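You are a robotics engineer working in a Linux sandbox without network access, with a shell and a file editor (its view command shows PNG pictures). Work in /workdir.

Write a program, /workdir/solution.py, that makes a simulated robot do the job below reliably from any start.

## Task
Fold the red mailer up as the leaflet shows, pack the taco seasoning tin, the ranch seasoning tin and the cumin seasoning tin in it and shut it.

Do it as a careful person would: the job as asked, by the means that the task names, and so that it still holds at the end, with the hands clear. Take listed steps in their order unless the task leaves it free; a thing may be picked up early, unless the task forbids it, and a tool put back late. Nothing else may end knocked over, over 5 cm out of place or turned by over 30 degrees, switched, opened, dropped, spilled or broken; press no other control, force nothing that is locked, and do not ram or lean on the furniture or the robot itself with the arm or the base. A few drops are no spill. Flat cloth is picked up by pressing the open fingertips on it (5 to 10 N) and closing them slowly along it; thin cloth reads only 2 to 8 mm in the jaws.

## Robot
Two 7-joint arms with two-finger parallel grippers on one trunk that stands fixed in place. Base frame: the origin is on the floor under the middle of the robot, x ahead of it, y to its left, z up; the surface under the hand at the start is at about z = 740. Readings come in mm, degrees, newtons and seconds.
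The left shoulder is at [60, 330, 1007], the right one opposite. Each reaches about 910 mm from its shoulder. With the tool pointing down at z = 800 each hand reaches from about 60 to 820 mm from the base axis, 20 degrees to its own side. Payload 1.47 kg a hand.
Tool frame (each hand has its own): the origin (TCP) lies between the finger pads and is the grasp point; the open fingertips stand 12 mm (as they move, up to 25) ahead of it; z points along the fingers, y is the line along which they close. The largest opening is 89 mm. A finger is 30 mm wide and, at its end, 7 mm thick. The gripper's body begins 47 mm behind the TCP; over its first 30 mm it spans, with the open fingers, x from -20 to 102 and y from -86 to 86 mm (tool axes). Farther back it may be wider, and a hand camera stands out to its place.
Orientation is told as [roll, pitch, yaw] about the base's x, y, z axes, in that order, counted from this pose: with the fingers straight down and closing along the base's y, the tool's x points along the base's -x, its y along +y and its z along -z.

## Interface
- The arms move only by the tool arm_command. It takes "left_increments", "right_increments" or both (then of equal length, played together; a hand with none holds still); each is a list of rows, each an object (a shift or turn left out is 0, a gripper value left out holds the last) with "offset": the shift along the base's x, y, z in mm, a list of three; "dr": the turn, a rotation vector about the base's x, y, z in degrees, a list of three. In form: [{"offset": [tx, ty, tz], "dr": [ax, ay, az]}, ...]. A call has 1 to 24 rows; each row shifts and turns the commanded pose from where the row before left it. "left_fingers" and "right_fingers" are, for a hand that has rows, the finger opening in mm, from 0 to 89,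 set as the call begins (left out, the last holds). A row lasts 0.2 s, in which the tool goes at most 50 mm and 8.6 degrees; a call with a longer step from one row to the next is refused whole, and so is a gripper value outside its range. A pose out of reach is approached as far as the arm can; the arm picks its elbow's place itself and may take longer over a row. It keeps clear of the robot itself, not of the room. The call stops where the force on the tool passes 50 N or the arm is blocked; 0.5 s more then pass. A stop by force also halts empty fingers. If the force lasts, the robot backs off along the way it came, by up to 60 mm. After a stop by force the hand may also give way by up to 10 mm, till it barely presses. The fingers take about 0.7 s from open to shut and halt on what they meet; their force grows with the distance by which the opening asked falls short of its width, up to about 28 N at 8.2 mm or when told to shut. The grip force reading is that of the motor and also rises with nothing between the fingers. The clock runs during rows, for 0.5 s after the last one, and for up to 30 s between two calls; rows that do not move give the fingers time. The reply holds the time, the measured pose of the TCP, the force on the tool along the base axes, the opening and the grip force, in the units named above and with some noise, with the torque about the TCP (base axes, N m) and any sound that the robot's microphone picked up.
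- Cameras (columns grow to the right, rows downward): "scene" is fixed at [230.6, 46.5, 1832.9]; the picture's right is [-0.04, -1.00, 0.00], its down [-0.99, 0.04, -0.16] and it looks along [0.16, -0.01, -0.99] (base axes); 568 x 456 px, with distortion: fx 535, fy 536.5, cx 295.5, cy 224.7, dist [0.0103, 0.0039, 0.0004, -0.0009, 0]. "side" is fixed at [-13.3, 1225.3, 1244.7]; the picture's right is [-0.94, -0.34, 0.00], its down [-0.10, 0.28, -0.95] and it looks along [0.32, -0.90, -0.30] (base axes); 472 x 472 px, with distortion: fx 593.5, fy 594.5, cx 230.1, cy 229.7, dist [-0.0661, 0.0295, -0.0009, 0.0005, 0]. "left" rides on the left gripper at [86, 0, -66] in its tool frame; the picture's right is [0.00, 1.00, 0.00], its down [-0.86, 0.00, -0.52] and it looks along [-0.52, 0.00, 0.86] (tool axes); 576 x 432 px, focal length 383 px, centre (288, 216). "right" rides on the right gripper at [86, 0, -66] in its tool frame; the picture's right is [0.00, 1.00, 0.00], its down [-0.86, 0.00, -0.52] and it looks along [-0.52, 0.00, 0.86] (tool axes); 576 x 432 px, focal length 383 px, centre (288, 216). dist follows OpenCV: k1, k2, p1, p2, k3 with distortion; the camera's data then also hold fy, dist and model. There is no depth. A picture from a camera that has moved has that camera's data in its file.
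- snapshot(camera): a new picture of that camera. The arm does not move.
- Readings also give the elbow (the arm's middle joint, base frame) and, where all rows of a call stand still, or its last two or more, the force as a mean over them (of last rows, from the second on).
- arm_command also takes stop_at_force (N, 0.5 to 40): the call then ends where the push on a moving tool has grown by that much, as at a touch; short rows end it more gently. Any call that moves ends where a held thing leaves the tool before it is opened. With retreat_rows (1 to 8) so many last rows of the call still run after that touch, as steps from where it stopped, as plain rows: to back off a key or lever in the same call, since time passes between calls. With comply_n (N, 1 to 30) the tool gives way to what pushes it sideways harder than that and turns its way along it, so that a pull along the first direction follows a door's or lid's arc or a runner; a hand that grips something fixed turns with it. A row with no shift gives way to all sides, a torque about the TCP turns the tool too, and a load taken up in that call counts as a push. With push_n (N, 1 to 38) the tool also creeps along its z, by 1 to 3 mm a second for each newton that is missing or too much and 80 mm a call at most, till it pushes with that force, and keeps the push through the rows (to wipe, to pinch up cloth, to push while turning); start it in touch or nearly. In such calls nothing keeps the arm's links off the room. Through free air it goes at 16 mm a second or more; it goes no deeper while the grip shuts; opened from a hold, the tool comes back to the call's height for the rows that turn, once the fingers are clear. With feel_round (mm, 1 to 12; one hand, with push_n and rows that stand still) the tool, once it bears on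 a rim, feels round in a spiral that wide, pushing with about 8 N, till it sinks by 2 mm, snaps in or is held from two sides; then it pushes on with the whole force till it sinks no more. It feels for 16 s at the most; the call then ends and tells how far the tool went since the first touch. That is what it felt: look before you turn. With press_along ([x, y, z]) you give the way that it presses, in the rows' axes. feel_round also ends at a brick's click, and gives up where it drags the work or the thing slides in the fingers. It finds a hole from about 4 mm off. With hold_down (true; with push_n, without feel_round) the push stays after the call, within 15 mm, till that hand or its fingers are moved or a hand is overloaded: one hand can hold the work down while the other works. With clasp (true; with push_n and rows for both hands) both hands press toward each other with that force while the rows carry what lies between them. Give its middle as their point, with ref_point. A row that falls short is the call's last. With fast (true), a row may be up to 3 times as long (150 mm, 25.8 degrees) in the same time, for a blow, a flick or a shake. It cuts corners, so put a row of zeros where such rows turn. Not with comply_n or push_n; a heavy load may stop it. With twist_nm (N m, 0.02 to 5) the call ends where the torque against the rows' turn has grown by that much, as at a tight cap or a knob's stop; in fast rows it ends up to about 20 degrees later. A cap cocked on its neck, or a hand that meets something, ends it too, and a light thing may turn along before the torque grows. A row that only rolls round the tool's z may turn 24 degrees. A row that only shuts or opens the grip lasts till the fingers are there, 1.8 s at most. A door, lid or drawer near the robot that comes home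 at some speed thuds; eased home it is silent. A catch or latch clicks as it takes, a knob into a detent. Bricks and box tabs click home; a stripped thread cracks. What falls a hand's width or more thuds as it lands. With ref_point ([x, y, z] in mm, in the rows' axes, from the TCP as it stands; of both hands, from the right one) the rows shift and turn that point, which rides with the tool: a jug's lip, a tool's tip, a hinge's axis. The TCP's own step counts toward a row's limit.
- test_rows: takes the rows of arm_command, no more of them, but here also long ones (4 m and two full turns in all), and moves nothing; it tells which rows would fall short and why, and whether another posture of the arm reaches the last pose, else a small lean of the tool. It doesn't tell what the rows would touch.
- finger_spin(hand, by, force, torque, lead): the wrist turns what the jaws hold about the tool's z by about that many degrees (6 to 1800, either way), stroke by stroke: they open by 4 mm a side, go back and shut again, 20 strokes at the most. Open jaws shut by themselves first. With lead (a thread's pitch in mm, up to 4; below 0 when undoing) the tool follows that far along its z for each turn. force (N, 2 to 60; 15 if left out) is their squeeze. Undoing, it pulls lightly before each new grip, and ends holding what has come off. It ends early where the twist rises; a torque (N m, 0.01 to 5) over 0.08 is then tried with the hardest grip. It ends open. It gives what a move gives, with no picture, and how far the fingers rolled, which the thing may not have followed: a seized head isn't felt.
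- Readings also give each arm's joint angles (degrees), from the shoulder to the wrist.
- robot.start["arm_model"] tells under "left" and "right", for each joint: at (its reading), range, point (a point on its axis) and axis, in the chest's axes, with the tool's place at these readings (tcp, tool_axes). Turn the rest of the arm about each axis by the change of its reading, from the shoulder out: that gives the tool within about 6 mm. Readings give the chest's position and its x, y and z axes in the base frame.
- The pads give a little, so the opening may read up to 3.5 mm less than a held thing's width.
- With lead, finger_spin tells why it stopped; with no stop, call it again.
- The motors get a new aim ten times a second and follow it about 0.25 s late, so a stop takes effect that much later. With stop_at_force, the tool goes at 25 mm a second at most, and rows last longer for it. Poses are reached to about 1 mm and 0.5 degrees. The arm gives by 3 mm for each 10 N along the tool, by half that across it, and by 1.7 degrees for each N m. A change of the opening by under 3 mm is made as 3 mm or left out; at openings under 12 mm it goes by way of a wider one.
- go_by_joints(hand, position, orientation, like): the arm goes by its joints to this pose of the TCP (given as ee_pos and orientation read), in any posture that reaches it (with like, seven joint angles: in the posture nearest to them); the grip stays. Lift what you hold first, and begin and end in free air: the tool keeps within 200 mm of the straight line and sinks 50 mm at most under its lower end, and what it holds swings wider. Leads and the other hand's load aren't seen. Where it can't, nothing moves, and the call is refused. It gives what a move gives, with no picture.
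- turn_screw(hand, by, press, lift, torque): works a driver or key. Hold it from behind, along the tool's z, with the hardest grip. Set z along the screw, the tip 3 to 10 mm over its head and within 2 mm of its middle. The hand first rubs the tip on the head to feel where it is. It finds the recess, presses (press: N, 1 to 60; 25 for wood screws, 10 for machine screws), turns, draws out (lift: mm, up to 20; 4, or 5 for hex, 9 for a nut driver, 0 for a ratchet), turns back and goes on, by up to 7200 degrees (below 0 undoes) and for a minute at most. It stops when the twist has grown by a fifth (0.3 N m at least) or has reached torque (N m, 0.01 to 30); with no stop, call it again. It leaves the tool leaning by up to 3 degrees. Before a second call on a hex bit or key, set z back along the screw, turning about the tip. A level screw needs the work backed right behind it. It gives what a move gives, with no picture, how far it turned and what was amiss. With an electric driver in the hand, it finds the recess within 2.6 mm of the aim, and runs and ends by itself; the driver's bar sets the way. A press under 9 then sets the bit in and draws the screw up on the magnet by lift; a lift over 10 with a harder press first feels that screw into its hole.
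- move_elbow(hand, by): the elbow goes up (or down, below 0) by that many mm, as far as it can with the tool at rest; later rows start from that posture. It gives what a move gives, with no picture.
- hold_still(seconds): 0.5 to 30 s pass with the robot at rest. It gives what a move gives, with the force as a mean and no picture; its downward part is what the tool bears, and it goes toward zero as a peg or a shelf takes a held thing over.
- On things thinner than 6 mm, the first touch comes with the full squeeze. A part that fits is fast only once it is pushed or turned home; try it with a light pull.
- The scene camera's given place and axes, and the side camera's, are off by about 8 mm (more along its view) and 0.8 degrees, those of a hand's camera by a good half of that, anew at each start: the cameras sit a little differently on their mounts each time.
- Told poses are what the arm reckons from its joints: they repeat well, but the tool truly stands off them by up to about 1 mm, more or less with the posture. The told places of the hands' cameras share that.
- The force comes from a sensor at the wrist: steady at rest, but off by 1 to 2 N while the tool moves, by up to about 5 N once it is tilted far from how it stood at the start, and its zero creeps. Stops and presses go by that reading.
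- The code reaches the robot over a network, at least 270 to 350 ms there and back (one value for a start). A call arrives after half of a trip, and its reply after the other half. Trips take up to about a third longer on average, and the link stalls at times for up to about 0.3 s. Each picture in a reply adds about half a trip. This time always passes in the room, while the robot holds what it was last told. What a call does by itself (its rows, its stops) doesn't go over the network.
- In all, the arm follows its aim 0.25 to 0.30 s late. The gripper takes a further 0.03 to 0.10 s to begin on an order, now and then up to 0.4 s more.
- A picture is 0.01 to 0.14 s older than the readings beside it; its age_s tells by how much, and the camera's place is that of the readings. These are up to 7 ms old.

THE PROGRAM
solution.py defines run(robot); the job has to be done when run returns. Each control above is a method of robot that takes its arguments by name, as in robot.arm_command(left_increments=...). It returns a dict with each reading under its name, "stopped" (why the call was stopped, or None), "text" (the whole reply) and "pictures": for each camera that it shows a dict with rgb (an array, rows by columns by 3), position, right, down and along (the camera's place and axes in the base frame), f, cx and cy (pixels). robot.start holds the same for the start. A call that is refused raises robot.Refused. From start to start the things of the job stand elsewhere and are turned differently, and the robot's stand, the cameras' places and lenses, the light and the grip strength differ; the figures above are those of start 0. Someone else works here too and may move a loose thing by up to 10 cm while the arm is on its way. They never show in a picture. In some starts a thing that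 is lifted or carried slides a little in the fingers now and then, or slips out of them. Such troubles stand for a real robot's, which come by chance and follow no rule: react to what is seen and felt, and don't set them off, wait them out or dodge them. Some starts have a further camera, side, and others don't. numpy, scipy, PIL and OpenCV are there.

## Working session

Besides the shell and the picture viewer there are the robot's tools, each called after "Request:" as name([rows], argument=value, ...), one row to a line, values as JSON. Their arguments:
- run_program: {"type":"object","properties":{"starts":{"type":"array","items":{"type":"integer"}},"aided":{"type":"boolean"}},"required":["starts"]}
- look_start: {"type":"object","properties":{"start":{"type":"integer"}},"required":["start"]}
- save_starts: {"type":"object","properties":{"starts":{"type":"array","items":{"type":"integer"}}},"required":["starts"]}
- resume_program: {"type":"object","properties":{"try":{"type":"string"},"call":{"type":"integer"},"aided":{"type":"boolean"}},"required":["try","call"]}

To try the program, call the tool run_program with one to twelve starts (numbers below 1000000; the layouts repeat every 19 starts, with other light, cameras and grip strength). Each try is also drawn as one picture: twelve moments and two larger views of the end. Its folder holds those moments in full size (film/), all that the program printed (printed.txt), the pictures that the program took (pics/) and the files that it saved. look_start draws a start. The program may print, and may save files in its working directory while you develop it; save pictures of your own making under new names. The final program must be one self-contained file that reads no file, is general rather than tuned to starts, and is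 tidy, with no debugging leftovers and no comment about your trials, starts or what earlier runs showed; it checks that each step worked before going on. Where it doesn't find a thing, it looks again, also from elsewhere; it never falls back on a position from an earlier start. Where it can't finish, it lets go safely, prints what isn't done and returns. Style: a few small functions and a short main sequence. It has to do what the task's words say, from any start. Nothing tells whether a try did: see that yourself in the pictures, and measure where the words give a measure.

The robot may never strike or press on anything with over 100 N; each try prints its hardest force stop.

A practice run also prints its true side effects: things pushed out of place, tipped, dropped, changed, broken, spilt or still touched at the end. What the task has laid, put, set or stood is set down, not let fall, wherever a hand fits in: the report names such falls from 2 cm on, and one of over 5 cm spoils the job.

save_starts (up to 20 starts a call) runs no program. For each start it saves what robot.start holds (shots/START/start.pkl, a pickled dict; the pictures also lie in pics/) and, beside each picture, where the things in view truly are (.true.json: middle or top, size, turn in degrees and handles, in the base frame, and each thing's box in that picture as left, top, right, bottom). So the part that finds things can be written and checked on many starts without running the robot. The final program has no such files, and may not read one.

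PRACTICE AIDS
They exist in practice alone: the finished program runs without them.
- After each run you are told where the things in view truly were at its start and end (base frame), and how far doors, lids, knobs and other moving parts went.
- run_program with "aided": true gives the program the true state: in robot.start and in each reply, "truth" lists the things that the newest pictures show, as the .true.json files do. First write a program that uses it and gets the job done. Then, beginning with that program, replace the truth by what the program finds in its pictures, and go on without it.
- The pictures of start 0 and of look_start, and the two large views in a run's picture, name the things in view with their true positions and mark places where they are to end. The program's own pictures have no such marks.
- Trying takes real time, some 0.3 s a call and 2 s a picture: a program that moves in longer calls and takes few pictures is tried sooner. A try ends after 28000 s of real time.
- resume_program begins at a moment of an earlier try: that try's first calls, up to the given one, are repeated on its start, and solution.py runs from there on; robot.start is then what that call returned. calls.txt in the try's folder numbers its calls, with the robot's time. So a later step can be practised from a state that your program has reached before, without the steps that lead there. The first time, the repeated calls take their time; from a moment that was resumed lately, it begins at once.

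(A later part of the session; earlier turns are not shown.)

```bash
cd /workdir && cat eyes.py moves.py main.py
```

```text
class Eyes:
    """The cameras, and what is known of the panels' angles."""
    DOUBT = {'scene': vec(8, 8, 14, .8, .8, .8), 'left': vec(4, 4, 6, .45, .45, .45), 'right': vec(4, 4, 6, .45, .45, .45)}
    SLACK = {'base': .05, 'front': 1.5, 'back': 1.5, 'lid': 3, 'tuck': 3, 'ear': 2, 'wing': 2, 'wall': .5, 'top': .5, 'flap': .5}

    def __init__(self, robot):
        self.robot, self.shape, self.gains = robot, Shape(), {}
        self.errors = {camera: np.zeros(6) for camera in self.DOUBT}
        self.angles = dict.fromkeys(self.shape.names, 0.)

    def view(self, camera):
        picture = self.robot.snapshot(camera=camera)['pictures'][camera]
        return View(picture, self.gains.setdefault(camera, white_balance(picture)), self.errors[camera])

    def views(self):
        return [self.view(camera) for camera in self.DOUBT]

    def panels(self, hand, angles):
        """The angles by their panels' full names; a panel of which there are two is that on the hand's side."""
        return {part if part in self.angles else f'{hand.name} {part}'.replace('_', ' '): a for part, a in angles.items()}

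    def expect(self, hand, **angles):
        self.angles.update(self.panels(hand, angles))

    def find_blank(self, views, calibrate=False):
        """The flat blank's frame, wherever it lies. The first view is the scene camera's."""
        flat = np.zeros(len(self.angles))
        state = search(self.shape, views[0], np.r_[450, 0, 0, flat], 250, range(0, 360, 6))
        errors = [(self.errors[camera], doubt) for camera, doubt in self.DOUBT.items()] if calibrate else []
        state, length = fit(self.shape, views, state, np.r_[30, 30, 10, flat + .01], (30, 24, 16, 10, 7, 5, 3.5, 2.5, 2, 2), errors)
        return Frame(*state[:3]) if length > 400 else None

    def track(self, box, checked, loose):
        """Fit the mailer near box, its checked panels as expected or as they were. A loose one may have been moved."""
        slack = 1 if any(self.angles.values()) or checked else .05
        doubt = np.r_[4, 4, 2, [15 if name in checked else self.SLACK[name.split()[-1]] * slack for name in self.angles]]
        expected, before = (np.r_[box.origin[:2], box.yaw, [*a.values()]] for a in ({**self.angles, **checked}, self.angles))
        views, guesses = self.views(), [(1, expected)]
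        if (expected != before).any():
            guesses.append((.97, before))
        if loose:
            guesses.append((.9, search(self.shape, views[0], expected, 160, range(-48, 49, 6))))
        fits = [(trust, *fit(self.shape, views, guess, doubt)) for trust, guess in guesses]
        _, state, length = max(fits, key=lambda f: f[0] * f[2])
        tracked(self, views, guesses, doubt, fits, state, checked)
        if length < 250:
            return None
        self.angles.update({name: a for name, a in zip(self.angles, state[3:]) if name in checked})
        return Frame(*state[:3])


def look(hand, **expected):
    """Update the mailer's place, and measure the panels that are named with their expected angles."""
    bot, checked = hand.bot, hand.bot.eyes.panels(hand, expected)
    idle = {h: [h.aim] for h in bot.hands if h.anchor is None}
    bot.follow()
    box = bot.eyes.track(bot.box, checked, len(idle) == 2)
    if not box and idle:
        bot.free({h: [at_least(raised(h.aim, 60), 200)] for h in idle})
        box = bot.eyes.track(bot.box, checked, len(idle) == 2)
        bot.free(idle)
    if not box and len(idle) == 2:
        raise Failed('the mailer is not to be seen')
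    bot.box = box or bot.box
    return vec(*[bot.eyes.angles[name] for name in checked])


# ---------------------------------------------------------------- ways of moving and touching

def lookout(hand, az=0):
    return Frame(380, 0, -90, hand.side).pose((330, 0, 260), az)


def unwind(hand, az):
    """Go to the lookout by the joints, into a plain posture with room for them to turn either way."""
    bot, q = hand.bot, lookout(hand, az)
    try:
        bot.last = bot.robot.go_by_joints(hand=hand.name, position=hand.tcp(q)[0].tolist(), orientation=[0, 0, float(wrap(q[3] - 180))],
                                          like=[*PLAIN, wrap(90 - az)])
    except bot.robot.Refused as why:
        print(f'The {hand.name} arm keeps its posture: {why}')
    hand.sync()


def park(*hands, az=0):
    away = {h: [at_least(h.aim, 200), lookout(h, az)] for h in hands if norm(h.aim - h.wound(lookout(h, az))) > 10}
    if away:
        hands[0].bot.free(away)
    for hand in away:
        if np.abs(hand.read('joint angles')[:6] - PLAIN).max() > 50:
            unwind(hand, az)


def travel(hand, q, z, opening):
    hand.free(at_least(hand.aim, z), at_least(q, z), raised(q, 8), q, opening=opening)


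def bearing(hand, newton):
    """The shift of aim that makes a hand bear straight down with so much more force."""
    return -(Z + .3 * unit((hand.aim[:3] - hand.shoulder) * [1, 1, 0])) * newton / STIFF


def press(hands, newton, gap=5):
    """Bear on the card that lies gap below the fingertips."""
    bot = hands[0].bot
    bot.go({h: [raised(h.aim, -gap), moved(raised(h.aim, -gap), bearing(h, .9 * newton))] for h in hands}, 4, rest=1)
    for _ in range(3):
        miss = {h: h.load() - Z * newton for h in hands}
        if all(np.abs(m).max() < 3 + .05 * newton for m in miss.values()):
            break
        bot.go({h: [moved(h.aim, bearing(h, -miss[h][2]) + miss[h] * [1, 1, 0] / STIFF)] for h in hands}, 4, rest=1)
    log('press', *hands)


def settle(hand, newton):
    """Make a gripping hand hold the mailer down with this force."""
    for _ in range(3):
        miss = hand.load() - Z * newton
        if np.abs(miss).max() < 2.5:
            break
        hand.go(moved(hand.aim, miss / STIFF * [.8, .8, 1]), mm=4, rest=1)
        log('settle', hand, hand.other)
    if hand.anchor is None:
        hand.anchor = hand.tip()


def let_up(hands, height):
    hands[0].bot.free({h: [h.here(), raised(h.here(), 4), raised(h.here(), height)] for h in hands}, mm=25)


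def let_go(hand):
    hand.free(hand.here(), hand.here(), raised(hand.here(), 90), opening=max(36, hand.opening))


def back_off(hand):
    """Make way for a fresh start. The other hand stays only if it has a grip on the mailer."""
    hands = [hand] if hand.other.gripping else [hand, hand.other]
    for h in hands:
        with suppress(Stopped):
            let_go(h)
    park(*hands)


def shut_on_card(hand, least=1.5, most=6):
    hand.go(hand.aim, opening=0, rest=2)
    log('shut %.1f' % hand.width(), hand, hand.other)
    hand.gripping = least < hand.width() < most
    return hand.gripping


def hold(hand, spot, az, newton, z, lean=0, opening=0):
    """Hold the flat card down at a spot, and see that the mailer lies where it was thought to."""
    travel(hand, hand.at((*spot, 8 + lean / 10), az, (lean, 0)), z, opening)
    press([hand], newton)
    look(hand)
    hand.anchor = hand.tip()
    return norm(hand.box.local(hand.tip())[:2] - spot) < 12


def bite(hand, q, way, newton, holder=None):
    """Push the shut fingers' narrow side against the edge of a flat panel, so that friction can lift it.
    They would just touch it at q. Returns by how much the aim then leads q, or None if no edge was met."""
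    travel(hand, moved(q, Z * 4 - way * 8), 50, 0)
    hand.go(raised(hand.aim, -5), moved(hand.aim, way * 5 - Z * 5), mm=3)
    ahead, brace = 2 + newton / STIFF, {holder: [moved(holder.aim, -way * newton / 2 / STIFF)]} if holder else {}
    for _ in range(7):
        hand.bot.go({hand: [moved(hand.aim, way * ahead + Z * (hand.load()[2] - 1.5) / STIFF)], **brace}, 3, rest=1)
        log('push', hand, hand.other)
        ahead, brace = (newton + .4 * max(0, hand.load()[2]) + hand.load() @ way) / STIFF, {}
        if (hand.tip() - q[:3]) @ way > 9:
            return None
        if ahead < .8 and hand.load()[2] < 6:
            break
    return (hand.aim - q)[:3]


def insist(step, hand, **expected):
    """Do a step until it reports no fault, and the panels named are seen to be bent about as far as expected."""
    for _ in range(3):
        try:
            worked = step(hand) is not False
        except Stopped as why:
            print(f'{step.__name__}: {why}')
            back_off(hand)
            worked = False
        if expected:
            worked = (look(hand, **expected) > vec(*expected.values()) - 13).all()
        elif not worked:
            look(hand)
        log('== %s %s' % (step.__name__, worked), hand, hand.other)
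        if worked:
            return
    raise Failed(f'{step.__name__} did not work with the {hand.name} hand')


# ---------------------------------------------------------------- the job

def fold_mailer(left, right):
    insist(crease_back, right, base=27, back=27)
    insist(fold_front, right, base=0, front=62)
    insist(fold_back, right, back=75)
    insist(stand_walls, right)
    fold_side(left)
    insist(clamp_side, left)
    fold_side(right)
    let_go(left)
    let_go(right)


def shut_mailer(left, right):
    insist(pinch_tuck, left)
    insist(fold_wing, right, wing=90)
    let_go(left)
    park(left)
    right.free(right.at((200, 60, 270)))
    insist(pinch_tuck, right)
    insist(fold_wing, left, wing=90)
    insist(fold_tuck, right, lid=-18, tuck=50)
    insist(shut_lid, right)


def withdraw(bot):
    """Set down what is carried, let go and take the hands clear."""
    for hand in bot.hands:
        try:
            if hand.carrying:
                lower(hand, np.r_[hand.aim[:2], TABLE + 16, hand.aim[3:]])
                hand.go(hand.here(), opening=60, rest=2)
            if hand.aim[2] < TABLE + 240:
                let_go(hand)
            park(hand)
        except (Failed, bot.robot.Refused) as why:
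            print(f'The {hand.name} hand is not clear: {why}')


def run(robot):
    bot, undone = Bot(robot), 'folded, packed or shut'
    try:
        unwind(bot.right, 225)
        unwind(bot.left, 225)
        survey(bot)
        for name in TINS:
            move_tin(bot, name, to_the_side, clear_of_work)
        park(*bot.hands)
        fold_mailer(*bot.hands)
        undone = 'packed or shut'
        for name in TINS:
            move_tin(bot, name, into_the_box, in_the_box)
        undone = 'shut'
        park(bot.right)
        shut_mailer(*bot.hands)
        print('The mailer is folded, packed and shut.')
    except (Failed, robot.Refused) as why:
        print(f'The mailer is not {undone}: {why}')
    withdraw(bot)
    ended(bot)
```

```bash
cd /workdir && ls runs/050_start14/pics | sed -n 1,200p | tr '\n' ' ' | cut -c1-2500; cat m.sh; cat dbg.py; grep -h "front=.*back=" runs/050_start*/printed.txt | cut -c1-150
```

```text
000_left.json 000_left.png 000_right.json 000_right.png 000_scene.json 000_scene.png 000_side.json 000_side.png 004_scene.json 004_scene.png 005_left.json 005_left.png 006_right.json 006_right.png 008_left.json 008_left.png 009_right.json 009_right.png 013_left.json 013_left.png 014_right.json 014_right.png 017_scene.json 017_scene.png 018_left.json 018_left.png 019_right.json 019_right.png 023_left.json 023_left.png 035_left.json 035_left.png 038_left.json 038_left.png 049_left.json 049_left.png 055_scene.json 055_scene.png 056_left.json 056_left.png 057_right.json 057_right.png 064_scene.json 064_scene.png 065_left.json 065_left.png 066_right.json 066_right.png 077_scene.json 077_scene.png 078_left.json 078_left.png 079_right.json 079_right.png 089_scene.json 089_scene.png 090_left.json 090_left.png 091_right.json 091_right.png 108_scene.json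 108_scene.png 109_left.json 109_left.png 110_right.json 110_right.png 120_scene.json 120_scene.png 121_left.json 121_left.png 122_right.json 122_right.png 132_scene.json 132_scene.png 133_left.json 133_left.png 134_right.json 134_right.png 139_scene.json 139_scene.png 140_left.json 140_left.png 141_right.json 141_right.png 166_scene.json 166_scene.png 167_left.json 167_left.png 168_right.json 168_right.png 184_scene.json 184_scene.png 185_left.json 185_left.png 186_right.json 186_right.png 196_scene.json 196_scene.png 197_left.json 197_left.png 198_right.json 198_right.png 205_scene.json 205_scene.png 206_left.json 206_left.png 207_right.json 207_right.png 216_scene.json 216_scene.png 217_left.json 217_left.png 218_right.json 218_right.png 219_scene.json 219_scene.png 220_left.json 220_left.png 221_right.json 221_right.png 225_scene.json 225_scene.png 226_left.json 226_left.png 227_right.json 227_right.png 251_scene.json 251_scene.png 252_left.json 252_left.png 253_right.json 253_right.png 265_scene.json 265_scene.png 266_left.json 266_left.png 267_right.json 267_right.png 271_scene.json 271_scene.png 272_left.json 272_left.png 273_right.json 273_right.png 299_scene.json 299_scene.png 300_left.json 300_left.png 301_right.json 301_right.png 316_scene.json 316_scene.png 317_left.json 317_left.png 318_right.json 318_right.png 320_scene.json 320_scene.png 321_left.json 321_left.png 322_right.json 322_right.png 327_scene.json 327_scene.png 328_left.json 328_left.png 329_right.json 329_right.png 
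#!/bin/bash
# m.sh [cols] [scale] [pattern] [run]: mosaic of the program's own pictures in the last run
d=${4:-$(ls -d runs/* | tail -1)}
python3 -c "
from tools import *
import glob,re
p=[x for x in sorted(glob.glob('$d/pics/*.png')) if '/000_' not in x and re.search('${3:-.}',x.split('/')[-1])]
print([x.split('/')[-1][:-4] for x in p]); mosaic(p,'v/a.png',${1:-3},${2:-0.8})"


# ---- debugging aids
import pickle, traceback
D = dict(n=0, tr={}, seen={}, bot=None, looks=[], states={}, arm={}, fallback=False)
SHORT = {'back wall': 'B', 'front wall': 'F', 'lid': 'Lid', 'tuck flap': 'T', 'outer wall': 'o', 'wall top': 't', 'inner wall': 'i', 'back ear': 'be', 'front ear': 'fe', 'lid wing': 'w'}
TRUE = {'front': 'front wall', 'back': 'back wall', 'lid': 'lid', 'tuck': 'tuck flap', 'wing': 'lid wing', 'flap': 'inner wall', 'wall': 'outer wall', 'top': 'wall top'}
class Proxy:
    def __init__(s, r): s.r, s.start, s.Refused = r, r.start, r.Refused; D['tr'] = {t['name']: t for t in r.start.get('truth', [])}
    def __getattr__(s, name):
        def call(**k):
            D['n'] += 1
            r = getattr(s.r, name)(**k); D['t'] = r.get('t', D.get('t', 0))
            tr = {t['name']: t for t in r.get('truth', [])}
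            if name == 'snapshot': r['pictures'][k['camera']]['call'] = D['n']; D['seen'].update(tr); D['tr'].update(tr); return r
            D['arm'][D['n']] = (name, D['t'], {k: r[k] for k in r if k.endswith(('_ee_pos', '_orientation', '_elbow', 'joint angles', '_wrist_force', '_width'))})
            if D.get('verbose'): print('  ', D['n'], name, k.get('hand', ''), '%.1f' % D['t'], *[fmt(r[h + '_ee_pos'], 0) + 'e' + fmt(r[h + '_elbow'], 0) + fmt(r[h + '_joint angles'], 0) for h in D['verbose']])
            D['seen'] = dict(tr); D['tr'] = tr or D['tr']
            x = [l for l in r['text'].split('\n') if l and 'joints allow' not in l and not l.startswith(('hardest', 't:', 'left_', 'right_', 'chest', 'truth', 'stops so far'))]
            if x: print('   TEXT', D['n'], ' | '.join(x)[:200])
            return r
        return call
_init = Bot.__init__
def _bot(s, robot): _init(s, Proxy(robot)); D['bot'] = s
Bot.__init__ = _bot
def fmt(v, n=1): return '(' + ','.join('%.*f' % (n, x) for x in v) + ')'
def true_frame():
    m = D['tr'].get('red mailer')
    return m and Frame(*(np.array(m['centre'][:2]) - 61.5 * (1 - cs(m['tilt'])[0]) * cs(m['yaw'] + 90)), m['yaw'])
def keep():
    b = D['bot']; F = lambda f: f and (*f.origin[:2].tolist(), float(f.yaw))
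    D['states'][D['n']] = dict(box=F(b.box), place=F(b.place), edge=b.edge, tins={k: v.tolist() for k, v in b.tins.items()}, angles={k: float(v) for k, v in b.eyes.angles.items()},
        errors={k: v.tolist() for k, v in b.eyes.errors.items()}, gains={k: v.tolist() for k, v in b.eyes.gains.items()},
        hands=[dict(opening=h.opening, aim=h.aim.tolist(), zero=h.zero.tolist(), anchor=None if h.anchor is None else h.anchor.tolist()) for h in b.hands])
    pickle.dump((D['states'], D['looks'], D['arm']), open('dbg.pkl', 'wb'))
def restore(b, s):
    b.box, b.place, b.edge, b.tins = Frame(*s['box']), Frame(*s['place']), s['edge'], {k: vec(*v) for k, v in s['tins'].items()}
    b.eyes.angles.update(s['angles']); b.eyes.errors = {k: vec(*v) for k, v in s['errors'].items()}; b.eyes.gains = {k: np.float32(v) for k, v in s['gains'].items()}
    for h, d in zip(b.hands, s['hands']):
        h.opening, h.aim, h.zero, h.anchor = d['opening'], vec(*d['aim']), vec(*d['zero']), d['anchor'] and vec(*d['anchor']); h.sent = h.tcp(h.aim)
def log(tag, *hands):
    b = D['bot']; B = b.box; o = []
    for n, t in sorted(D['tr'].items()):
        if 'now' in t and abs(t['now']) > 1:
            n = n[11:]; p = ''
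            for k in ('left ', 'right '):
                if n.startswith(k): p = k[0].upper(); n = n[len(k):]
            o.append(f"{p}{SHORT[n]}={t['now']:.0f}")
    T = true_frame()
    if T and B:
        d = B.local(T.origin)
        if abs(d).max() > 1.5 or abs(wrap(T.yaw - B.yaw)) > .9: o.append('box%s/%.0f' % (fmt(d[:2], 0), wrap(T.yaw - B.yaw)))
        if D['tr']['red mailer']['tilt']: o.append('tilt%s' % D['tr']['red mailer']['tilt'])
    for h in b.hands:
        q = h.read('joint angles')
        if abs(h.swing()) > 90: o.append(h.name[0] + 'sw%.0f/%.0f' % (h.swing(), h.read('elbow')[2]))
    print(D['n'], '%.0fs' % D.get('t', 0), tag, *[f"{h.name[0].upper()}{fmt(B.local(h.tip()))}F{fmt(h.load() @ B.axes)}" for h in hands], *o, flush=True)
    keep()
def tracked(eyes, views, guesses, doubt, fits, state, checked):
    names = list(eyes.angles); T = true_frame(); P = Frame(*guesses[0][1][:3]); o = []
    D['looks'].append(dict(calls=[v.picture.get('call') for v in views], guesses=guesses, doubt=doubt, state=state.copy(), checked=checked, truth=dict(D['tr']),
                           errors={k: v.copy() for k, v in eyes.errors.items()}, gains=eyes.gains))
    for k in checked:
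        i = 3 + names.index(k); w = k.split(); t = D['tr'].get('red mailer ' + ' '.join(w[:-1] + [TRUE.get(w[-1], w[-1])]), {}).get('now')
        if k == 'base' and T: t = D['tr']['red mailer']['tilt']
        o.append('%s=%.0f/%s' % (k, state[i], t))
        if t is not None and abs(t - state[i]) > 8:
            o.append('BADANGLE')
            if D['fallback']: state[i] = t
    moved_by = fmt([*P.local(vec(*state[:2], TABLE))[:2], wrap(state[2] - P.yaw)]); at = fmt(state[:3])
    if T:
        e = np.r_[T.local(vec(*state[:2], TABLE))[:2], wrap(state[2] - T.yaw)]; o.append('err' + fmt(e))
        if abs(e[:2]).max() > 2.5 or abs(e[2]) > 1.5:
            o.append('BADPOSE')
            if D['fallback']: state[:3] = *T.origin[:2], T.yaw
    print(D['n'], '  look', at, 'by', moved_by, 'len', fmt([f[2] for f in fits], 0), *o, flush=True)
def found(bot, name, share):
    t = D['tr'].get(name + ' seasoning tin')
    print(D['n'], '  tin', name, fmt(bot.tins[name], 0), '%.2f' % share, t and 'err' + fmt(bot.tins[name] - t['centre'][:2]), flush=True); keep()
def surveyed(bot, views):
    T = true_frame()
    print(D['n'], '%.0fs' % D['t'], 'survey', fmt([*bot.box.origin[:2], bot.box.yaw]), T and 'err' + fmt([*T.local(bot.box.origin)[:2], wrap(bot.box.yaw - T.yaw)]), 'edge', bot.edge, *[k[0] + fmt(v) for k, v in bot.eyes.errors.items()], *[fmt(h.read('joint angles'), 0) for h in bot.hands])
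def ended(bot):
    bot.eyes.views()
    if bot.box: log('end', *bot.hands)
204   look (354.2,1.0,268.7) by (-0.2,0.2,-0.0) len (1003) front=96/None back=90/89.1 err(-0.0,0.2,-0.3)
193   look (439.6,-2.1,268.2) by (-0.4,-0.2,-0.2) len (1126) front=85/None back=89/None err(0.1,-0.4,0.2)
184   look (445.0,0.5,271.2) by (-0.8,-1.0,-0.3) len (1127) front=91/None back=89/89.4 err(0.5,0.0,0.2)
244   look (400.0,-1.8,-86.4) by (-1.0,0.2,-0.2) len (1404) front=88/87.0 back=86/None err(-0.3,-1.0,-0.4)
177   look (444.0,-0.7,271.2) by (0.1,0.0,0.0) len (1069) front=84/None back=89/89.8 err(0.8,1.0,0.2)
187   look (443.1,-0.4,271.1) by (-0.3,-0.9,-0.1) len (2780,2780,2780) front=63/None back=79/None err(0.4,0.1,0.1)
194   look (396.1,1.6,271.0) by (-0.6,-0.3,-0.2) len (1221) front=86/None back=91/89.1 err(-0.7,-1.9,0.0)
198   look (344.6,2.6,270.0) by (0.2,0.2,-0.2) len (1272) front=100/None back=88/88.4 err(-0.6,0.6,0.0)
204   look (445.2,0.0,270.5) by (-0.0,0.1,0.1) len (1328) front=88/None back=90/88.5 err(1.0,0.2,-0.5)
172   look (453.6,-3.4,274.6) by (-0.1,-0.0,-0.0) len (1209) front=91/None back=89/89.3 err(0.5,0.5,-0.4)
227   look (448.4,2.3,270.5) by (-1.0,-0.4,-0.2) len (1121) front=93/None back=89/88.5 err(-0.3,0.4,-0.5)
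200   look (400.2,-1.8,274.1) by (-0.8,-0.2,-0.2) len (1073) front=94/None back=89/88.6 err(0.8,0.1,0.1)
181   look (397.1,-2.0,273.1) by (-0.4,-0.5,-0.1) len (1127) front=88/None back=90/88.7 err(-0.0,0.1,0.1)
```

```bash
cd /workdir && for s in 0 3 4 6 8 9 10 11 12 15 18; do echo "--- $s"; grep -nE "passed its limit|leant|False|blocked|BAD|keeps its|left the tool" runs/050_start$s/printed.txt | cut -c1-170; done
```

```text
--- 0
29:   TEXT 86 stopped in row 7 (left hand): the force on the tool passed its limit at 50 N (the readings are from after the stop); the commanded pose is now the measured 
30:fold_front: stopped in row 7 (left hand): the force on the tool passed its limit at 50 N (the readings are from after the stop); the commanded pose is now the measured
31:   TEXT 87 stopped in row 5 (left hand): the force on the tool passed its limit at 50 N (the readings are from after the stop); the commanded pose is now the measured 
35:95 181s == fold_front False R(332.2,39.7,258.8)F(0.1,0.1,-0.1) L(-330.5,12.2,259.3)F(0.0,0.0,0.0)
48:   TEXT 139 stopped in row 4 (left hand): the held thing left the tool; the commanded pose is now the measured one
103:   TEXT 233 stopped in row 7 (left hand): the force on the tool passed its limit at 50 N (the readings are from after the stop); the commanded pose is now the measure
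104:crease_top: stopped in row 7 (left hand): the force on the tool passed its limit at 50 N (the readings are from after the stop); the commanded pose is now the measure
107:240 476s == crease_top False L(-334.5,19.4,260.0)F(0.0,0.0,0.0) R(99.8,0.1,3.4)F(0.0,-0.7,1.5) B=88 F=88 Lbe=89 Lfe=88 Lid=-14 Rbe=90 Rfe=90 Rw=-1
142:   TEXT 287 stopped in row 7 (right hand): the force on the tool passed its limit at 50 N (the readings are from after the stop); the commanded pose is now the measur
143:crease_top: stopped in row 7 (right hand): the force on the tool passed its limit at 50 N (the readings are from after the stop); the commanded pose is now the measur
146:294 579s == crease_top False R(328.0,27.8,260.6)F(0.0,0.0,0.0) L(-100.6,0.4,2.8)F(-0.2,0.1,0.2) B=88 F=88 Lbe=90 Lfe=90 Li=98 Lo=90 Lt=82 Lid=-14 Rbe=92 Rfe=93 box(-0
164:322   look (360.4,-4.8,269.4) by (1.4,3.1,-0.1) len (1260,1260) err(0.7,4.4,0.4) BADPOSE
169:337   look (360.3,-4.9,269.4) by (0.1,-0.1,0.0) len (1262,1262) err(0.8,4.3,0.4) BADPOSE
186:392   look (354.8,-5.5,269.7) by (0.2,5.4,0.1) len (1218,1226) lid=-11/-9.4 err(0.4,4.8,0.7) BADPOSE
188:398   look (354.7,-6.1,269.9) by (0.6,-0.1,0.2) len (1143) err(1.1,4.7,-0.1) BADPOSE
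200:   TEXT 422 stopped in row 7 (right hand): the held thing left the tool; the commanded pose is now the measured one
--- 3
12:   TEXT 35 stopped in row 5 (left hand): the held thing left the tool; the commanded pose is now the measured one
13:ranch tin: stopped in row 5 (left hand): the held thing left the tool; the commanded pose is now the measured one
46:139   look (448.2,-2.6,270.1) by (1.4,0.1,-0.3) len (1660,1099) back=80/77.7 err(2.6,0.2,0.1) BADPOSE
49:   TEXT 142 stopped in row 4 (left hand): the held thing left the tool; the commanded pose is now the measured one
148:   TEXT 318 stopped in row 7 (right hand): the held thing left the tool; the commanded pose is now the measured one
149:cumin tin: stopped in row 7 (right hand): the held thing left the tool; the commanded pose is now the measured one
177:   TEXT 395 stopped in row 8 (right hand): the held thing left the tool; the commanded pose is now the measured one
--- 4
36:   TEXT 111 stopped in row 4 (left hand): the held thing left the tool; the commanded pose is now the measured one
137:293   look (462.8,-4.6,274.8) by (-0.5,5.3,-0.0) len (1194,1194) err(1.2,6.7,-0.2) BADPOSE
152:341   look (449.7,-6.3,275.0) by (0.2,-2.0,0.2) len (1402,1316) left wing=84/92.3 BADANGLE err(1.3,0.6,0.0)
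156:350   look (453.9,-5.6,274.9) by (-0.1,3.5,-0.1) len (898,886) lid=-18/-18.0 tuck=51/53.5 err(0.9,3.8,-0.1) BADPOSE
--- 6
53:   TEXT 160 stopped in row 3 (left hand): the held thing left the tool; the commanded pose is now the measured one
191:418   look (439.0,-0.5,270.2) by (0.2,-0.3,-0.2) len (807,851) lid=-17/-17.4 tuck=36/52.9 BADANGLE err(-0.5,-1.0,0.2)
192:418 800s == fold_tuck False R(19.7,64.5,238.4)F(0.0,0.0,0.0) L(-95.6,-26.2,68.1)F(-0.2,-0.1,14.6) B=90 F=90 Lbe=90 Lfe=90 Li=96 Lw=91 Lo=90 Lt=83 Lid=-17 Rw=91 T=53
198:434   look (438.5,-0.7,269.9) by (0.2,-0.7,-0.3) len (1070,1072) lid=-20/-20.9 tuck=65/56.4 BADANGLE err(-0.3,-0.5,-0.1)
202:   TEXT 441 stopped in row 7 (right hand): the held thing left the tool; the commanded pose is now the measured one
--- 8
47:   TEXT 137 stopped in row 4 (left hand): the held thing left the tool; the commanded pose is now the measured one
174:367   look (395.0,-6.5,273.8) by (-0.2,-3.5,-0.1) len (1057,982) right wing=82/91.5 BADANGLE err(0.4,-1.1,-0.2)
185:398   look (389.5,-6.7,274.3) by (0.2,-2.9,0.1) len (954,954) lid=-18/-18.1 tuck=53/53.4 err(0.5,-2.5,0.3) BADPOSE
190:   TEXT 406 stopped in row 7 (right hand): the held thing left the tool; the commanded pose is now the measured one
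--- 9
39:   TEXT 116 stopped in row 4 (left hand): the held thing left the tool; the commanded pose is now the measured one
97:   TEXT 213 stopped in row 3 (left hand): the held thing left the tool; the commanded pose is now the measured one
132:   TEXT 258 stopped in row 3 (right hand): the held thing left the tool; the commanded pose is now the measured one
159:335   look (390.8,-5.8,272.6) by (0.1,-2.9,0.1) len (1129,973) right wing=80/91.6 BADANGLE err(0.8,-0.2,-0.4)
175:   TEXT 374 stopped in row 7 (right hand): the held thing left the tool; the commanded pose is now the measured one
--- 10
44:   TEXT 127 stopped in row 4 (left hand): the held thing left the tool; the commanded pose is now the measured one
45:131   look (443.7,-4.3,268.0) by (-0.7,3.6,0.7) len (1241) err(1.2,2.8,1.0) BADPOSE
155:337   look (439.8,-4.5,267.8) by (-0.7,-2.4,-0.0) len (968,853) right wing=78/91.4 BADANGLE err(1.5,0.8,-0.2)
170:   TEXT 375 stopped in row 7 (right hand): the held thing left the tool; the commanded pose is now the measured one
--- 11
41:   TEXT 117 stopped in row 4 (left hand): the held thing left the tool; the commanded pose is now the measured one
97:   TEXT 211 stopped in row 3 (left hand): the held thing left the tool; the commanded pose is now the measured one
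166:356   look (441.7,1.1,272.0) by (0.2,-1.8,0.8) len (1088,1051) left wing=80/91.4 BADANGLE err(-0.1,1.7,1.0)
174:   TEXT 372 stopped in row 7 (right hand): the held thing left the tool; the commanded pose is now the measured one
--- 12
61:   TEXT 180 stopped in row 4 (left hand): the held thing left the tool; the commanded pose is now the measured one
181:413   look (389.4,-4.9,-86.5) by (0.1,-1.8,0.4) len (1029,958) left wing=82/90.2 BADANGLE err(-1.1,-0.5,0.5)
190:   TEXT 430 stopped in row 8 (right hand): the held thing left the tool; the commanded pose is now the measured one
--- 15
25:   TEXT 80 stopped in row 7 (left hand): the force on the tool passed its limit at 50 N (the readings are from after the stop); the commanded pose is now the measured 
26:fold_front: stopped in row 7 (left hand): the force on the tool passed its limit at 50 N (the readings are from after the stop); the commanded pose is now the measured
29:88 167s == fold_front False R(328.7,-19.3,260.0)F(0.0,0.0,0.0) L(-329.4,-19.1,259.3)F(0.0,0.0,0.0)
43:   TEXT 131 stopped in row 4 (left hand): the held thing left the tool; the commanded pose is now the measured one
156:342   look (392.7,-1.7,270.0) by (-0.6,-2.9,-0.0) len (841,774) right wing=77/90.5 BADANGLE err(1.7,-0.3,-1.0)
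158:351   look (392.3,4.2,271.0) by (-5.9,-0.4,0.9) len (750,366) lid=-7/-9.0 err(-4.2,-0.7,-0.0) BADPOSE
160:357   look (390.5,3.9,271.4) by (0.2,-1.8,0.4) len (627) err(-5.0,-0.4,0.4) BADPOSE
163:364   look (387.3,4.1,271.3) by (0.2,-3.4,-0.1) len (761,740) left wing=77/89.1 BADANGLE err(-4.1,-1.7,0.3) BADPOSE
171:   TEXT 379 stopped in row 5 (right hand): the force on the tool passed its limit at 58 N (the readings are from after the stop); the commanded pose is now the measur
172:shut_lid: stopped in row 5 (right hand): the force on the tool passed its limit at 58 N (the readings are from after the stop); the commanded pose is now the measured
175:386 771s == shut_lid False R(318.8,64.0,259.9)F(0.0,0.0,0.0) L(-341.0,39.5,260.1)F(0.0,0.0,0.0) Lbe=90 Lw=89 Lo=90 Lt=82 Rbe=90 Rfe=90 Ri=96 Rw=90 Ro=90 Rt=84 T=60 bo
180:   TEXT 396 stopped in row 8 (right hand): the held thing left the tool; the commanded pose is now the measured one
--- 18
12:   TEXT 35 stopped in row 5 (left hand): the held thing left the tool; the commanded pose is now the measured one
13:ranch tin: stopped in row 5 (left hand): the held thing left the tool; the commanded pose is now the measured one
45:   TEXT 136 stopped in row 4 (left hand): the held thing left the tool; the commanded pose is now the measured one
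130:   TEXT 269 stopped in row 7 (right hand): the force on the tool passed its limit at 50 N (the readings are from after the stop); the commanded pose is now the measur
131:crease_top: stopped in row 7 (right hand): the force on the tool passed its limit at 50 N (the readings are from after the stop); the commanded pose is now the measur
134:276 534s == crease_top False R(332.7,26.1,259.6)F(0.0,0.0,0.0) L(-100.9,-2.1,2.9)F(0.0,0.2,-0.1) B=88 F=88 Lbe=90 Lfe=90 Li=96 Lo=90 Lt=84 Lid=-14 Rbe=92 Rfe=91 box(-
139:   TEXT 283 stopped in row 7 (right hand): the force on the tool passed its limit at 50 N (the readings are from after the stop); the commanded pose is now the measur
140:crease_top: stopped in row 7 (right hand): the force on the tool passed its limit at 50 N (the readings are from after the stop); the commanded pose is now the measur
142:289 564s == crease_top False R(333.4,22.7,259.0)F(0.0,0.0,0.0) L(-100.9,-2.0,2.9)F(0.3,0.1,-0.6) B=88 F=88 Lbe=90 Lfe=90 Li=96 Lo=90 Lt=84 Lid=-14 Rbe=92 Rfe=91 box(-
199:   TEXT 425 stopped in row 7 (right hand): the held thing left the tool; the commanded pose is now the measured one
```

```bash
cd /workdir && cat core.py
```

```text
"""Fold the red mailer up, pack the three seasoning tins in it and shut it.

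Places on the mailer are given in its own frame: u to the right, v toward the lid, z above the table.
The left hand sees that frame mirrored, so for either hand +u is its own side.
A hand's pose is [x, y, z of the fingertips' middle, az, lean x, lean y]; az is the way its camera stands out.
"""
import re
from contextlib import suppress

import cv2
import numpy as np
from numpy.linalg import norm
from scipy.spatial import ConvexHull, cKDTree
from scipy.spatial.distance import cdist
from scipy.spatial.transform import Rotation

LEFT, RIGHT = -1, 1
NAME = {LEFT: 'left', RIGHT: 'right'}
X, Y, Z = np.eye(3)
DOWN = np.diag([-1., 1, -1])
TABLE = 740.
CARD, HINGE, HALF_V, WALL, LID = 3., 1.5, 61.5, 63., 119.6
TIN_RADIUS, TIN_HEIGHT = 23.5, 34.
TINS = {'taco': (22, 9, .52), 'ranch': (127, 22, .24), 'cumin': (45, 10, .5)}      # hue, its spread, least saturation
PAD = 15.5          # half a finger's width
PLAIN = 0, -31, 0, 138, 0, 73          # joint angles with the elbow up
WRIST = 250.        # from the wrist to the TCP
STIFF = 2.          # N for each mm by which a hand gives way


class Failed(Exception):
    """The job cannot go on."""


class Stopped(Failed):
    """A move was cut short."""


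# ---------------------------------------------------------------- geometry

def vec(*a):
    return np.array(a, float)


def unit(v):
    return np.asarray(v, float) / norm(v)


def units(rows):
    return rows / (norm(rows, axis=1)[:, None] + 1e-12)


def turn(axis, deg):
    return Rotation.from_rotvec(unit(axis) * deg, degrees=True).as_matrix()


def cs(deg):
    return vec(np.cos(np.radians(deg)), np.sin(np.radians(deg)))


def heading(v):
    return np.degrees(np.arctan2(v[1], v[0]))


def wrap(deg, low=-180):
    return (deg - low) % 360 + low


def steps(a, b, size):
    return np.linspace(a, b, 1 + max(1, int(np.ceil(abs(b - a) / size))))[1:]


def tilt(lean):
    return Rotation.from_rotvec([-lean[1], lean[0], 0], degrees=True).as_matrix()


def tip_length(opening):
    return np.sqrt(55 ** 2 - (opening / 2 - 9) ** 2) - 30


def moved(q, d):
    return q + np.r_[d, 0, 0, 0]


def raised(q, dz):
    return moved(q, Z * dz)


def at_least(q, z):
    return raised(q, max(0, TABLE + z - q[2]))


class Frame:
    """A frame on the table."""

    def __init__(self, x, y, yaw, side=RIGHT):
        self.origin, self.yaw, self.side = vec(x, y, TABLE), yaw, side
        self.axes = turn(Z, yaw) @ np.diag([side, 1, 1])

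    def seen_by(self, hand):
        return Frame(*self.origin[:2], self.yaw, hand.side)

    def shifted(self, d):
        return Frame(*(self.origin + d)[:2], self.yaw)

    def point(self, p):
        return self.origin + np.asarray(p, float) @ self.axes.T

    def local(self, p):
        return (np.asarray(p, float) - self.origin) @ self.axes

    def pose(self, point, az=0, lean=(0, 0), spot=(0, 0, 0)):
        """The pose that puts a spot of the fingers (given on the upright hand, from the tips' middle) at a point."""
        az = self.yaw + (az if self.side == RIGHT else 180 - az)
        return np.r_[self.point(point - tilt(lean) @ spot), az, self.axes[:2, :2] @ lean]


# ---------------------------------------------------------------- the arms

class Hand:
    def __init__(self, bot, side):
        self.bot, self.side, self.name = bot, side, NAME[side]
        self.shoulder = vec(60, -330 * side, 1007)
        self.opening, self.zero = self.width(), self.read('wrist_force')
        self.anchor = None          # where the fingertips were last seen, while they hold the mailer
        self.gripping = self.carrying = False
        self.sync()

    @property
    def other(self):
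        return self.bot.left if self.side == RIGHT else self.bot.right

    @property
    def box(self):
        return self.bot.box.seen_by(self)

    def at(self, *place):
        return self.box.pose(*place)

    def read(self, what):
        return np.array(self.bot.last[f'{self.name}_{what}'], float)

    def width(self):
        return float(self.read('width'))

    def load(self):
        return self.read('wrist_force') - self.zero

    def measured(self):
        return self.read('ee_pos'), Rotation.from_euler('xyz', self.read('orientation'), degrees=True).as_matrix() @ DOWN

    def tip(self):
        p, R = self.measured()
        return p + R[:, 2] * tip_length(self.width())

    def here(self):
        """The aim at which the hand bears on nothing."""
        return np.r_[self.tip(), self.aim[3:]]

    def swing(self):
        """How far the elbow has strayed from the upright plane through shoulder and wrist; outward counts up."""
        p, R = self.measured()
        return (self.read('elbow') - self.shoulder) @ unit(np.cross(p - R[:, 2] * WRIST - self.shoulder, Z)) * self.side

    def raise_elbow(self):
        if abs(self.swing()) > 60:
            self.bot.last = self.bot.robot.move_elbow(hand=self.name, by=300)

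    def wound(self, q):
        """q with its az counted within the wrist's range, which ends where the camera faces the shoulder."""
        return np.r_[q[:3], wrap(q[3], heading(self.shoulder - q[:3]) % 360 - 360), q[4:]]

    def sync(self):
        self.sent = p, R = self.measured()
        up = -R[:, 2]
        lean = np.degrees(up[:2] / np.sinc(np.arccos(min(1, up[2])) / np.pi))
        self.aim = self.wound(np.r_[p - up * tip_length(self.opening), heading(tilt(lean).T @ R[:, 0]), lean])

    def tcp(self, q):
        R = tilt(q[4:]) @ turn(Z, q[3] - 180) @ DOWN
        return q[:3] - R[:, 2] * tip_length(self.opening), R

    def row(self, q):
        (p0, R0), (p1, R1) = self.sent, self.tcp(q)
        self.sent, self.aim = (p1, R1), q
        return {'offset': (p1 - p0).tolist(), 'dr': Rotation.from_matrix(R1 @ R0.T).as_rotvec(degrees=True).tolist()}

    def path(self, poses, mm):
        out, q0, p0 = [], self.aim, self.sent[0]
        for q1 in map(self.wound, poses):
            p1, spin, lean = self.tcp(q1)[0], abs(q1[3] - q0[3]), norm(q1[4:] - q0[4:])
            angle = np.hypot(spin * 1.03, lean) + .25 * min(spin, lean)
            n = int(np.ceil(max(norm(p1 - p0) / mm, angle / 8, .5)))
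            out += [q0 + (q1 - q0) * (k + 1) / n for k in range(n)]
            q0, p0 = q1, p1
        return out

    def go(self, *poses, **options):
        self.bot.go({self: poses}, **options)

    def free(self, *poses, **options):
        self.bot.free({self: poses}, **options)


class Bot:
    def __init__(self, robot):
        self.robot, self.last = robot, robot.start
        self.hands = self.left, self.right = Hand(self, LEFT), Hand(self, RIGHT)
        self.eyes = Eyes(robot)
        self.box = self.place = self.edge = None          # the mailer's frame, where it is folded, the table's edge
        self.tins, self.clicks = {}, 0

    def go(self, goals, mm=40, opening=None, rest=0, **options):
        """Take the hands through their poses, in rows of so many mm, and rest for so many rows."""
        if opening is not None:
            for hand in goals:
                hand.opening = options[hand.name + '_fingers'] = float(opening)
        for _ in range(6):
            goals = self.play({hand: hand.path(poses, mm) for hand, poses in goals.items()}, rest, options)
            if not goals:
                return
        raise Stopped(self.last['stopped'])

    def play(self, paths, rest, options):
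        """Send the rows. A panel that springs off a finger ends a call like a lost load: return what is then left."""
        aims, n = {hand: [hand.aim] for hand in self.hands}, max(map(len, paths.values())) + rest
        for first in range(0, n, 24):
            rows = {hand.name + '_increments': [hand.row(path[min(k, len(path) - 1)]) for k in range(first, min(n, first + 24))]
                    for hand, path in paths.items()}
            self.last = self.robot.arm_command(**rows, **options)
            self.clicks += str(self.last.get('heard')).count('click')
            why = self.last['stopped']
            if why:
                for hand in self.hands:
                    hand.sync()
                if 'held thing' not in why or any(hand.carrying for hand in paths):
                    raise Stopped(why)
                row = re.search(r'row (\d+)', why)
                done = first + (int(row[1]) - 1 if row else 0)
                return {**aims, **{hand: path[min(done, len(path) - 1):] for hand, path in paths.items()}}
        return None

    def free(self, goals, rest=1, **options):
        """A move that ends in free air, where the aim can be checked and the force reading has its zero."""
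        self.go(goals, rest=rest, **options)
        for hand, poses in goals.items():
            hand.raise_elbow()
            hand.sync()
            hand.zero, hand.anchor, hand.gripping = hand.read('wrist_force'), None, False
            if norm(hand.aim[:3] - poses[-1][:3]) > 25:
                raise Stopped(f'the {hand.name} hand did not get where it was sent')

    def wait(self, seconds):
        self.last = self.robot.hold_still(seconds=seconds)

    def follow(self):
        """The mailer has moved as the hands that hold it have."""
        holders = [hand for hand in self.hands if hand.anchor is not None]
        for hand in holders:
            self.box, hand.anchor = self.box.shifted((hand.tip() - hand.anchor) / len(holders)), hand.tip()
```

```bash
cd /workdir && sed -n 22,47p runs/050_start0/printed.txt | cut -c1-200; echo; sed -n 19,42p runs/050_start15/printed.txt | cut -c1-200
```

```text
71 133s push R(26.7,-138.0,0.4)F(1.5,-5.0,2.9) L(-1.1,97.8,2.9)F(-0.3,1.3,21.9)
72 134s push R(26.8,-137.9,0.5)F(0.7,-8.7,1.7) L(-1.1,97.8,2.9)F(-0.2,1.4,21.9)
74 143s lifted R(26.3,-2.4,161.4)F(-0.3,-2.3,0.7) L(-1.0,99.1,3.3)F(-0.1,2.5,22.0) B=71 F=5 Lo=2 Ro=2 box(-1,3)/-0 tilt71
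   TEXT 76 right hand out of reach, approached as far as the arm can: row 1
79   look (349.8,0.3,267.3) by (0.0,0.1,0.1) len (1766,1749) base=28/27 back=28/27.1 err(1.1,-1.4,0.3)
79 147s == crease_back True R(25.3,-155.5,103.7)F(0.0,0.0,0.0) L(-0.9,97.6,3.3)F(0.0,1.4,22.0) B=27 F=1 Lo=2 Ro=2 tilt27
85 162s press L(16.9,11.6,4.0)F(-0.4,-1.1,21.3) B=27 F=31
   TEXT 86 stopped in row 7 (left hand): the force on the tool passed its limit at 50 N (the readings are from after the stop); the commanded pose is now the measured one
fold_front: stopped in row 7 (left hand): the force on the tool passed its limit at 50 N (the readings are from after the stop); the commanded pose is now the measured one
   TEXT 87 stopped in row 5 (left hand): the force on the tool passed its limit at 50 N (the readings are from after the stop); the commanded pose is now the measured one
   TEXT 91 right hand out of reach, approached as far as the arm can: row 1
   TEXT 92 left hand out of reach, approached as far as the arm can: row 1
95   look (354.2,0.1,267.8) by (0.0,4.3,0.5) len (3054,3053,3054) base=-0/0 front=31/None err(1.0,-0.8,-0.2)
95 181s == fold_front False R(332.2,39.7,258.8)F(0.1,0.1,-0.1) L(-330.5,12.2,259.3)F(0.0,0.0,0.0)
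100 194s press L(-0.1,98.4,3.1)F(-0.1,-0.3,24.0) B=25 F=30 Lo=2 Ro=2 box(-0,2)/0 tilt25
103   look (355.4,0.3,267.7) by (-0.2,1.3,-0.1) len (1822,1822) err(-0.0,-0.8,-0.3)
110 217s press L(16.4,10.4,4.1)F(-0.9,-0.4,21.1) B=25 F=33
111 221s front R(69.4,-47.1,42.9)F(-1.7,-3.1,0.6) L(16.7,11.0,4.1)F(-0.3,0.7,20.3) B=25 F=118
117   look (355.7,-0.7,268.3) by (0.6,-0.4,0.6) len (1481,1480) base=-0/0 front=63/61.2 err(0.7,-0.3,0.3)
117 228s == fold_front True R(280.4,97.6,130.0)F(0.0,0.0,0.0) L(16.0,10.6,4.1)F(0.7,-0.1,19.9) B=25 F=61
124 250s press L(-209.7,-0.7,3.7)F(0.3,-1.8,23.8) B=25 F=61
127   look (354.9,-0.7,268.2) by (0.0,-0.7,-0.0) len (2032,2032) err(0.7,-1.1,0.2)
131 274s back max R(70.6,21.8,39.3)F(0.8,2.0,4.2) L(-209.7,-0.1,3.6)F(0.1,-1.8,23.5) B=140 Lbe=-9 Lid=1 Rbe=-9
136   look (354.4,-0.8,268.0) by (0.2,-0.4,-0.2) len (1815,1364) back=79/78.4 err(0.8,-0.5,0.0)
136 281s == fold_back True R(229.2,131.9,190.3)F(0.0,0.0,0.0) L(-209.8,-0.5,3.6)F(-0.0,-1.5,23.3) B=78 F=61 T=1
138 288s shut 2.9 R(69.5,-60.6,25.2)F(-0.3,1.6,0.0) L(-209.9,-0.4,3.6)F(-0.3,-1.4,23.1) F=90

66 120s push R(25.6,-138.5,0.1)F(-0.7,-5.0,1.8) L(-0.6,98.5,3.3)F(-0.3,1.9,22.6)
67 121s push R(25.6,-138.6,0.1)F(0.9,-10.6,4.5) L(-0.6,98.5,3.3)F(-0.3,1.9,22.5)
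69 130s lifted R(25.8,-2.6,159.4)F(-0.5,-1.7,-0.1) L(-0.8,99.8,3.3)F(0.9,4.2,20.3) B=71 F=5 Lo=2 Ro=2 box(1,2)/1 tilt71
73   look (395.1,1.0,269.4) by (-0.1,-0.3,0.2) len (1714,1705) base=29/27 back=28/27.3 err(-1.0,-1.2,-0.6)
73 133s == crease_back True R(24.9,-155.1,104.1)F(0.0,0.0,0.0) L(-0.3,98.6,3.3)F(-0.3,1.5,22.7) B=27 F=1 Lo=2 Ro=2 tilt27
79 149s press L(17.3,12.0,4.2)F(-0.3,-1.5,19.8) B=26 F=30 box(2,2)/1
   TEXT 80 stopped in row 7 (left hand): the force on the tool passed its limit at 50 N (the readings are from after the stop); the commanded pose is now the measured one
fold_front: stopped in row 7 (left hand): the force on the tool passed its limit at 50 N (the readings are from after the stop); the commanded pose is now the measured one
   TEXT 82 right hand out of reach, approached as far as the arm can: row 1
88   look (399.2,0.7,270.1) by (0.3,4.1,0.6) len (2356,2618,2226) base=-0/0 front=32/None err(-0.7,-0.8,0.1)
88 167s == fold_front False R(328.7,-19.3,260.0)F(0.0,0.0,0.0) L(-329.4,-19.1,259.3)F(0.0,0.0,0.0)
93 180s press L(-0.4,98.5,3.1)F(-1.5,-1.7,25.4) B=26 F=31 Lo=2 Ro=2 box(1,2)/-0 tilt26
96   look (399.8,1.0,270.1) by (-0.4,0.6,0.0) len (1887,1887) err(-1.0,-1.0,0.1)
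103 203s press L(16.6,10.4,4.1)F(0.1,-1.3,21.4) B=26 F=33
104 207s front R(69.1,-46.0,42.4)F(-1.3,-3.2,0.8) L(16.8,10.7,4.2)F(0.4,-0.5,20.5) B=26 F=120
110   look (399.3,0.6,270.5) by (0.3,-1.0,0.4) len (1013,1013) base=3/0 front=60/62.6 err(-0.6,-0.7,0.5)
110 214s == fold_front True R(279.9,99.4,129.8)F(0.0,0.0,0.0) L(16.4,11.3,4.1)F(-0.1,-1.4,21.2) B=26 F=63
   TEXT 113 right hand out of reach, approached as far as the arm can: row 1
116 234s press L(-209.8,0.6,3.4)F(-0.1,-3.2,24.0) B=26 F=63
119   look (399.3,0.8,270.2) by (-0.1,0.1,-0.2) len (1525,1525) err(-0.8,-0.7,0.2)
123 258s back max R(71.3,22.1,39.3)F(0.7,3.1,4.0) L(-209.7,-0.5,3.3)F(-0.0,-3.2,23.4) B=139 Lbe=-7 Lid=1 Rbe=-7
128   look (398.3,-0.0,270.0) by (0.8,-0.8,-0.2) len (1379,878) back=82/78.3 err(0.0,-1.7,-0.0)
128 266s == fold_back True R(229.3,133.1,190.6)F(0.0,0.0,0.0) L(-210.5,-0.4,3.3)F(-0.1,-3.1,23.2) B=78 F=62 T=1 box(-0,2)/0
130 273s shut 2.9 R(69.5,-61.1,26.1)F(0.2,-0.2,0.4) L(-210.5,-0.2,3.2)F(0.0,-3.0,23.1) B=78 F=90
```

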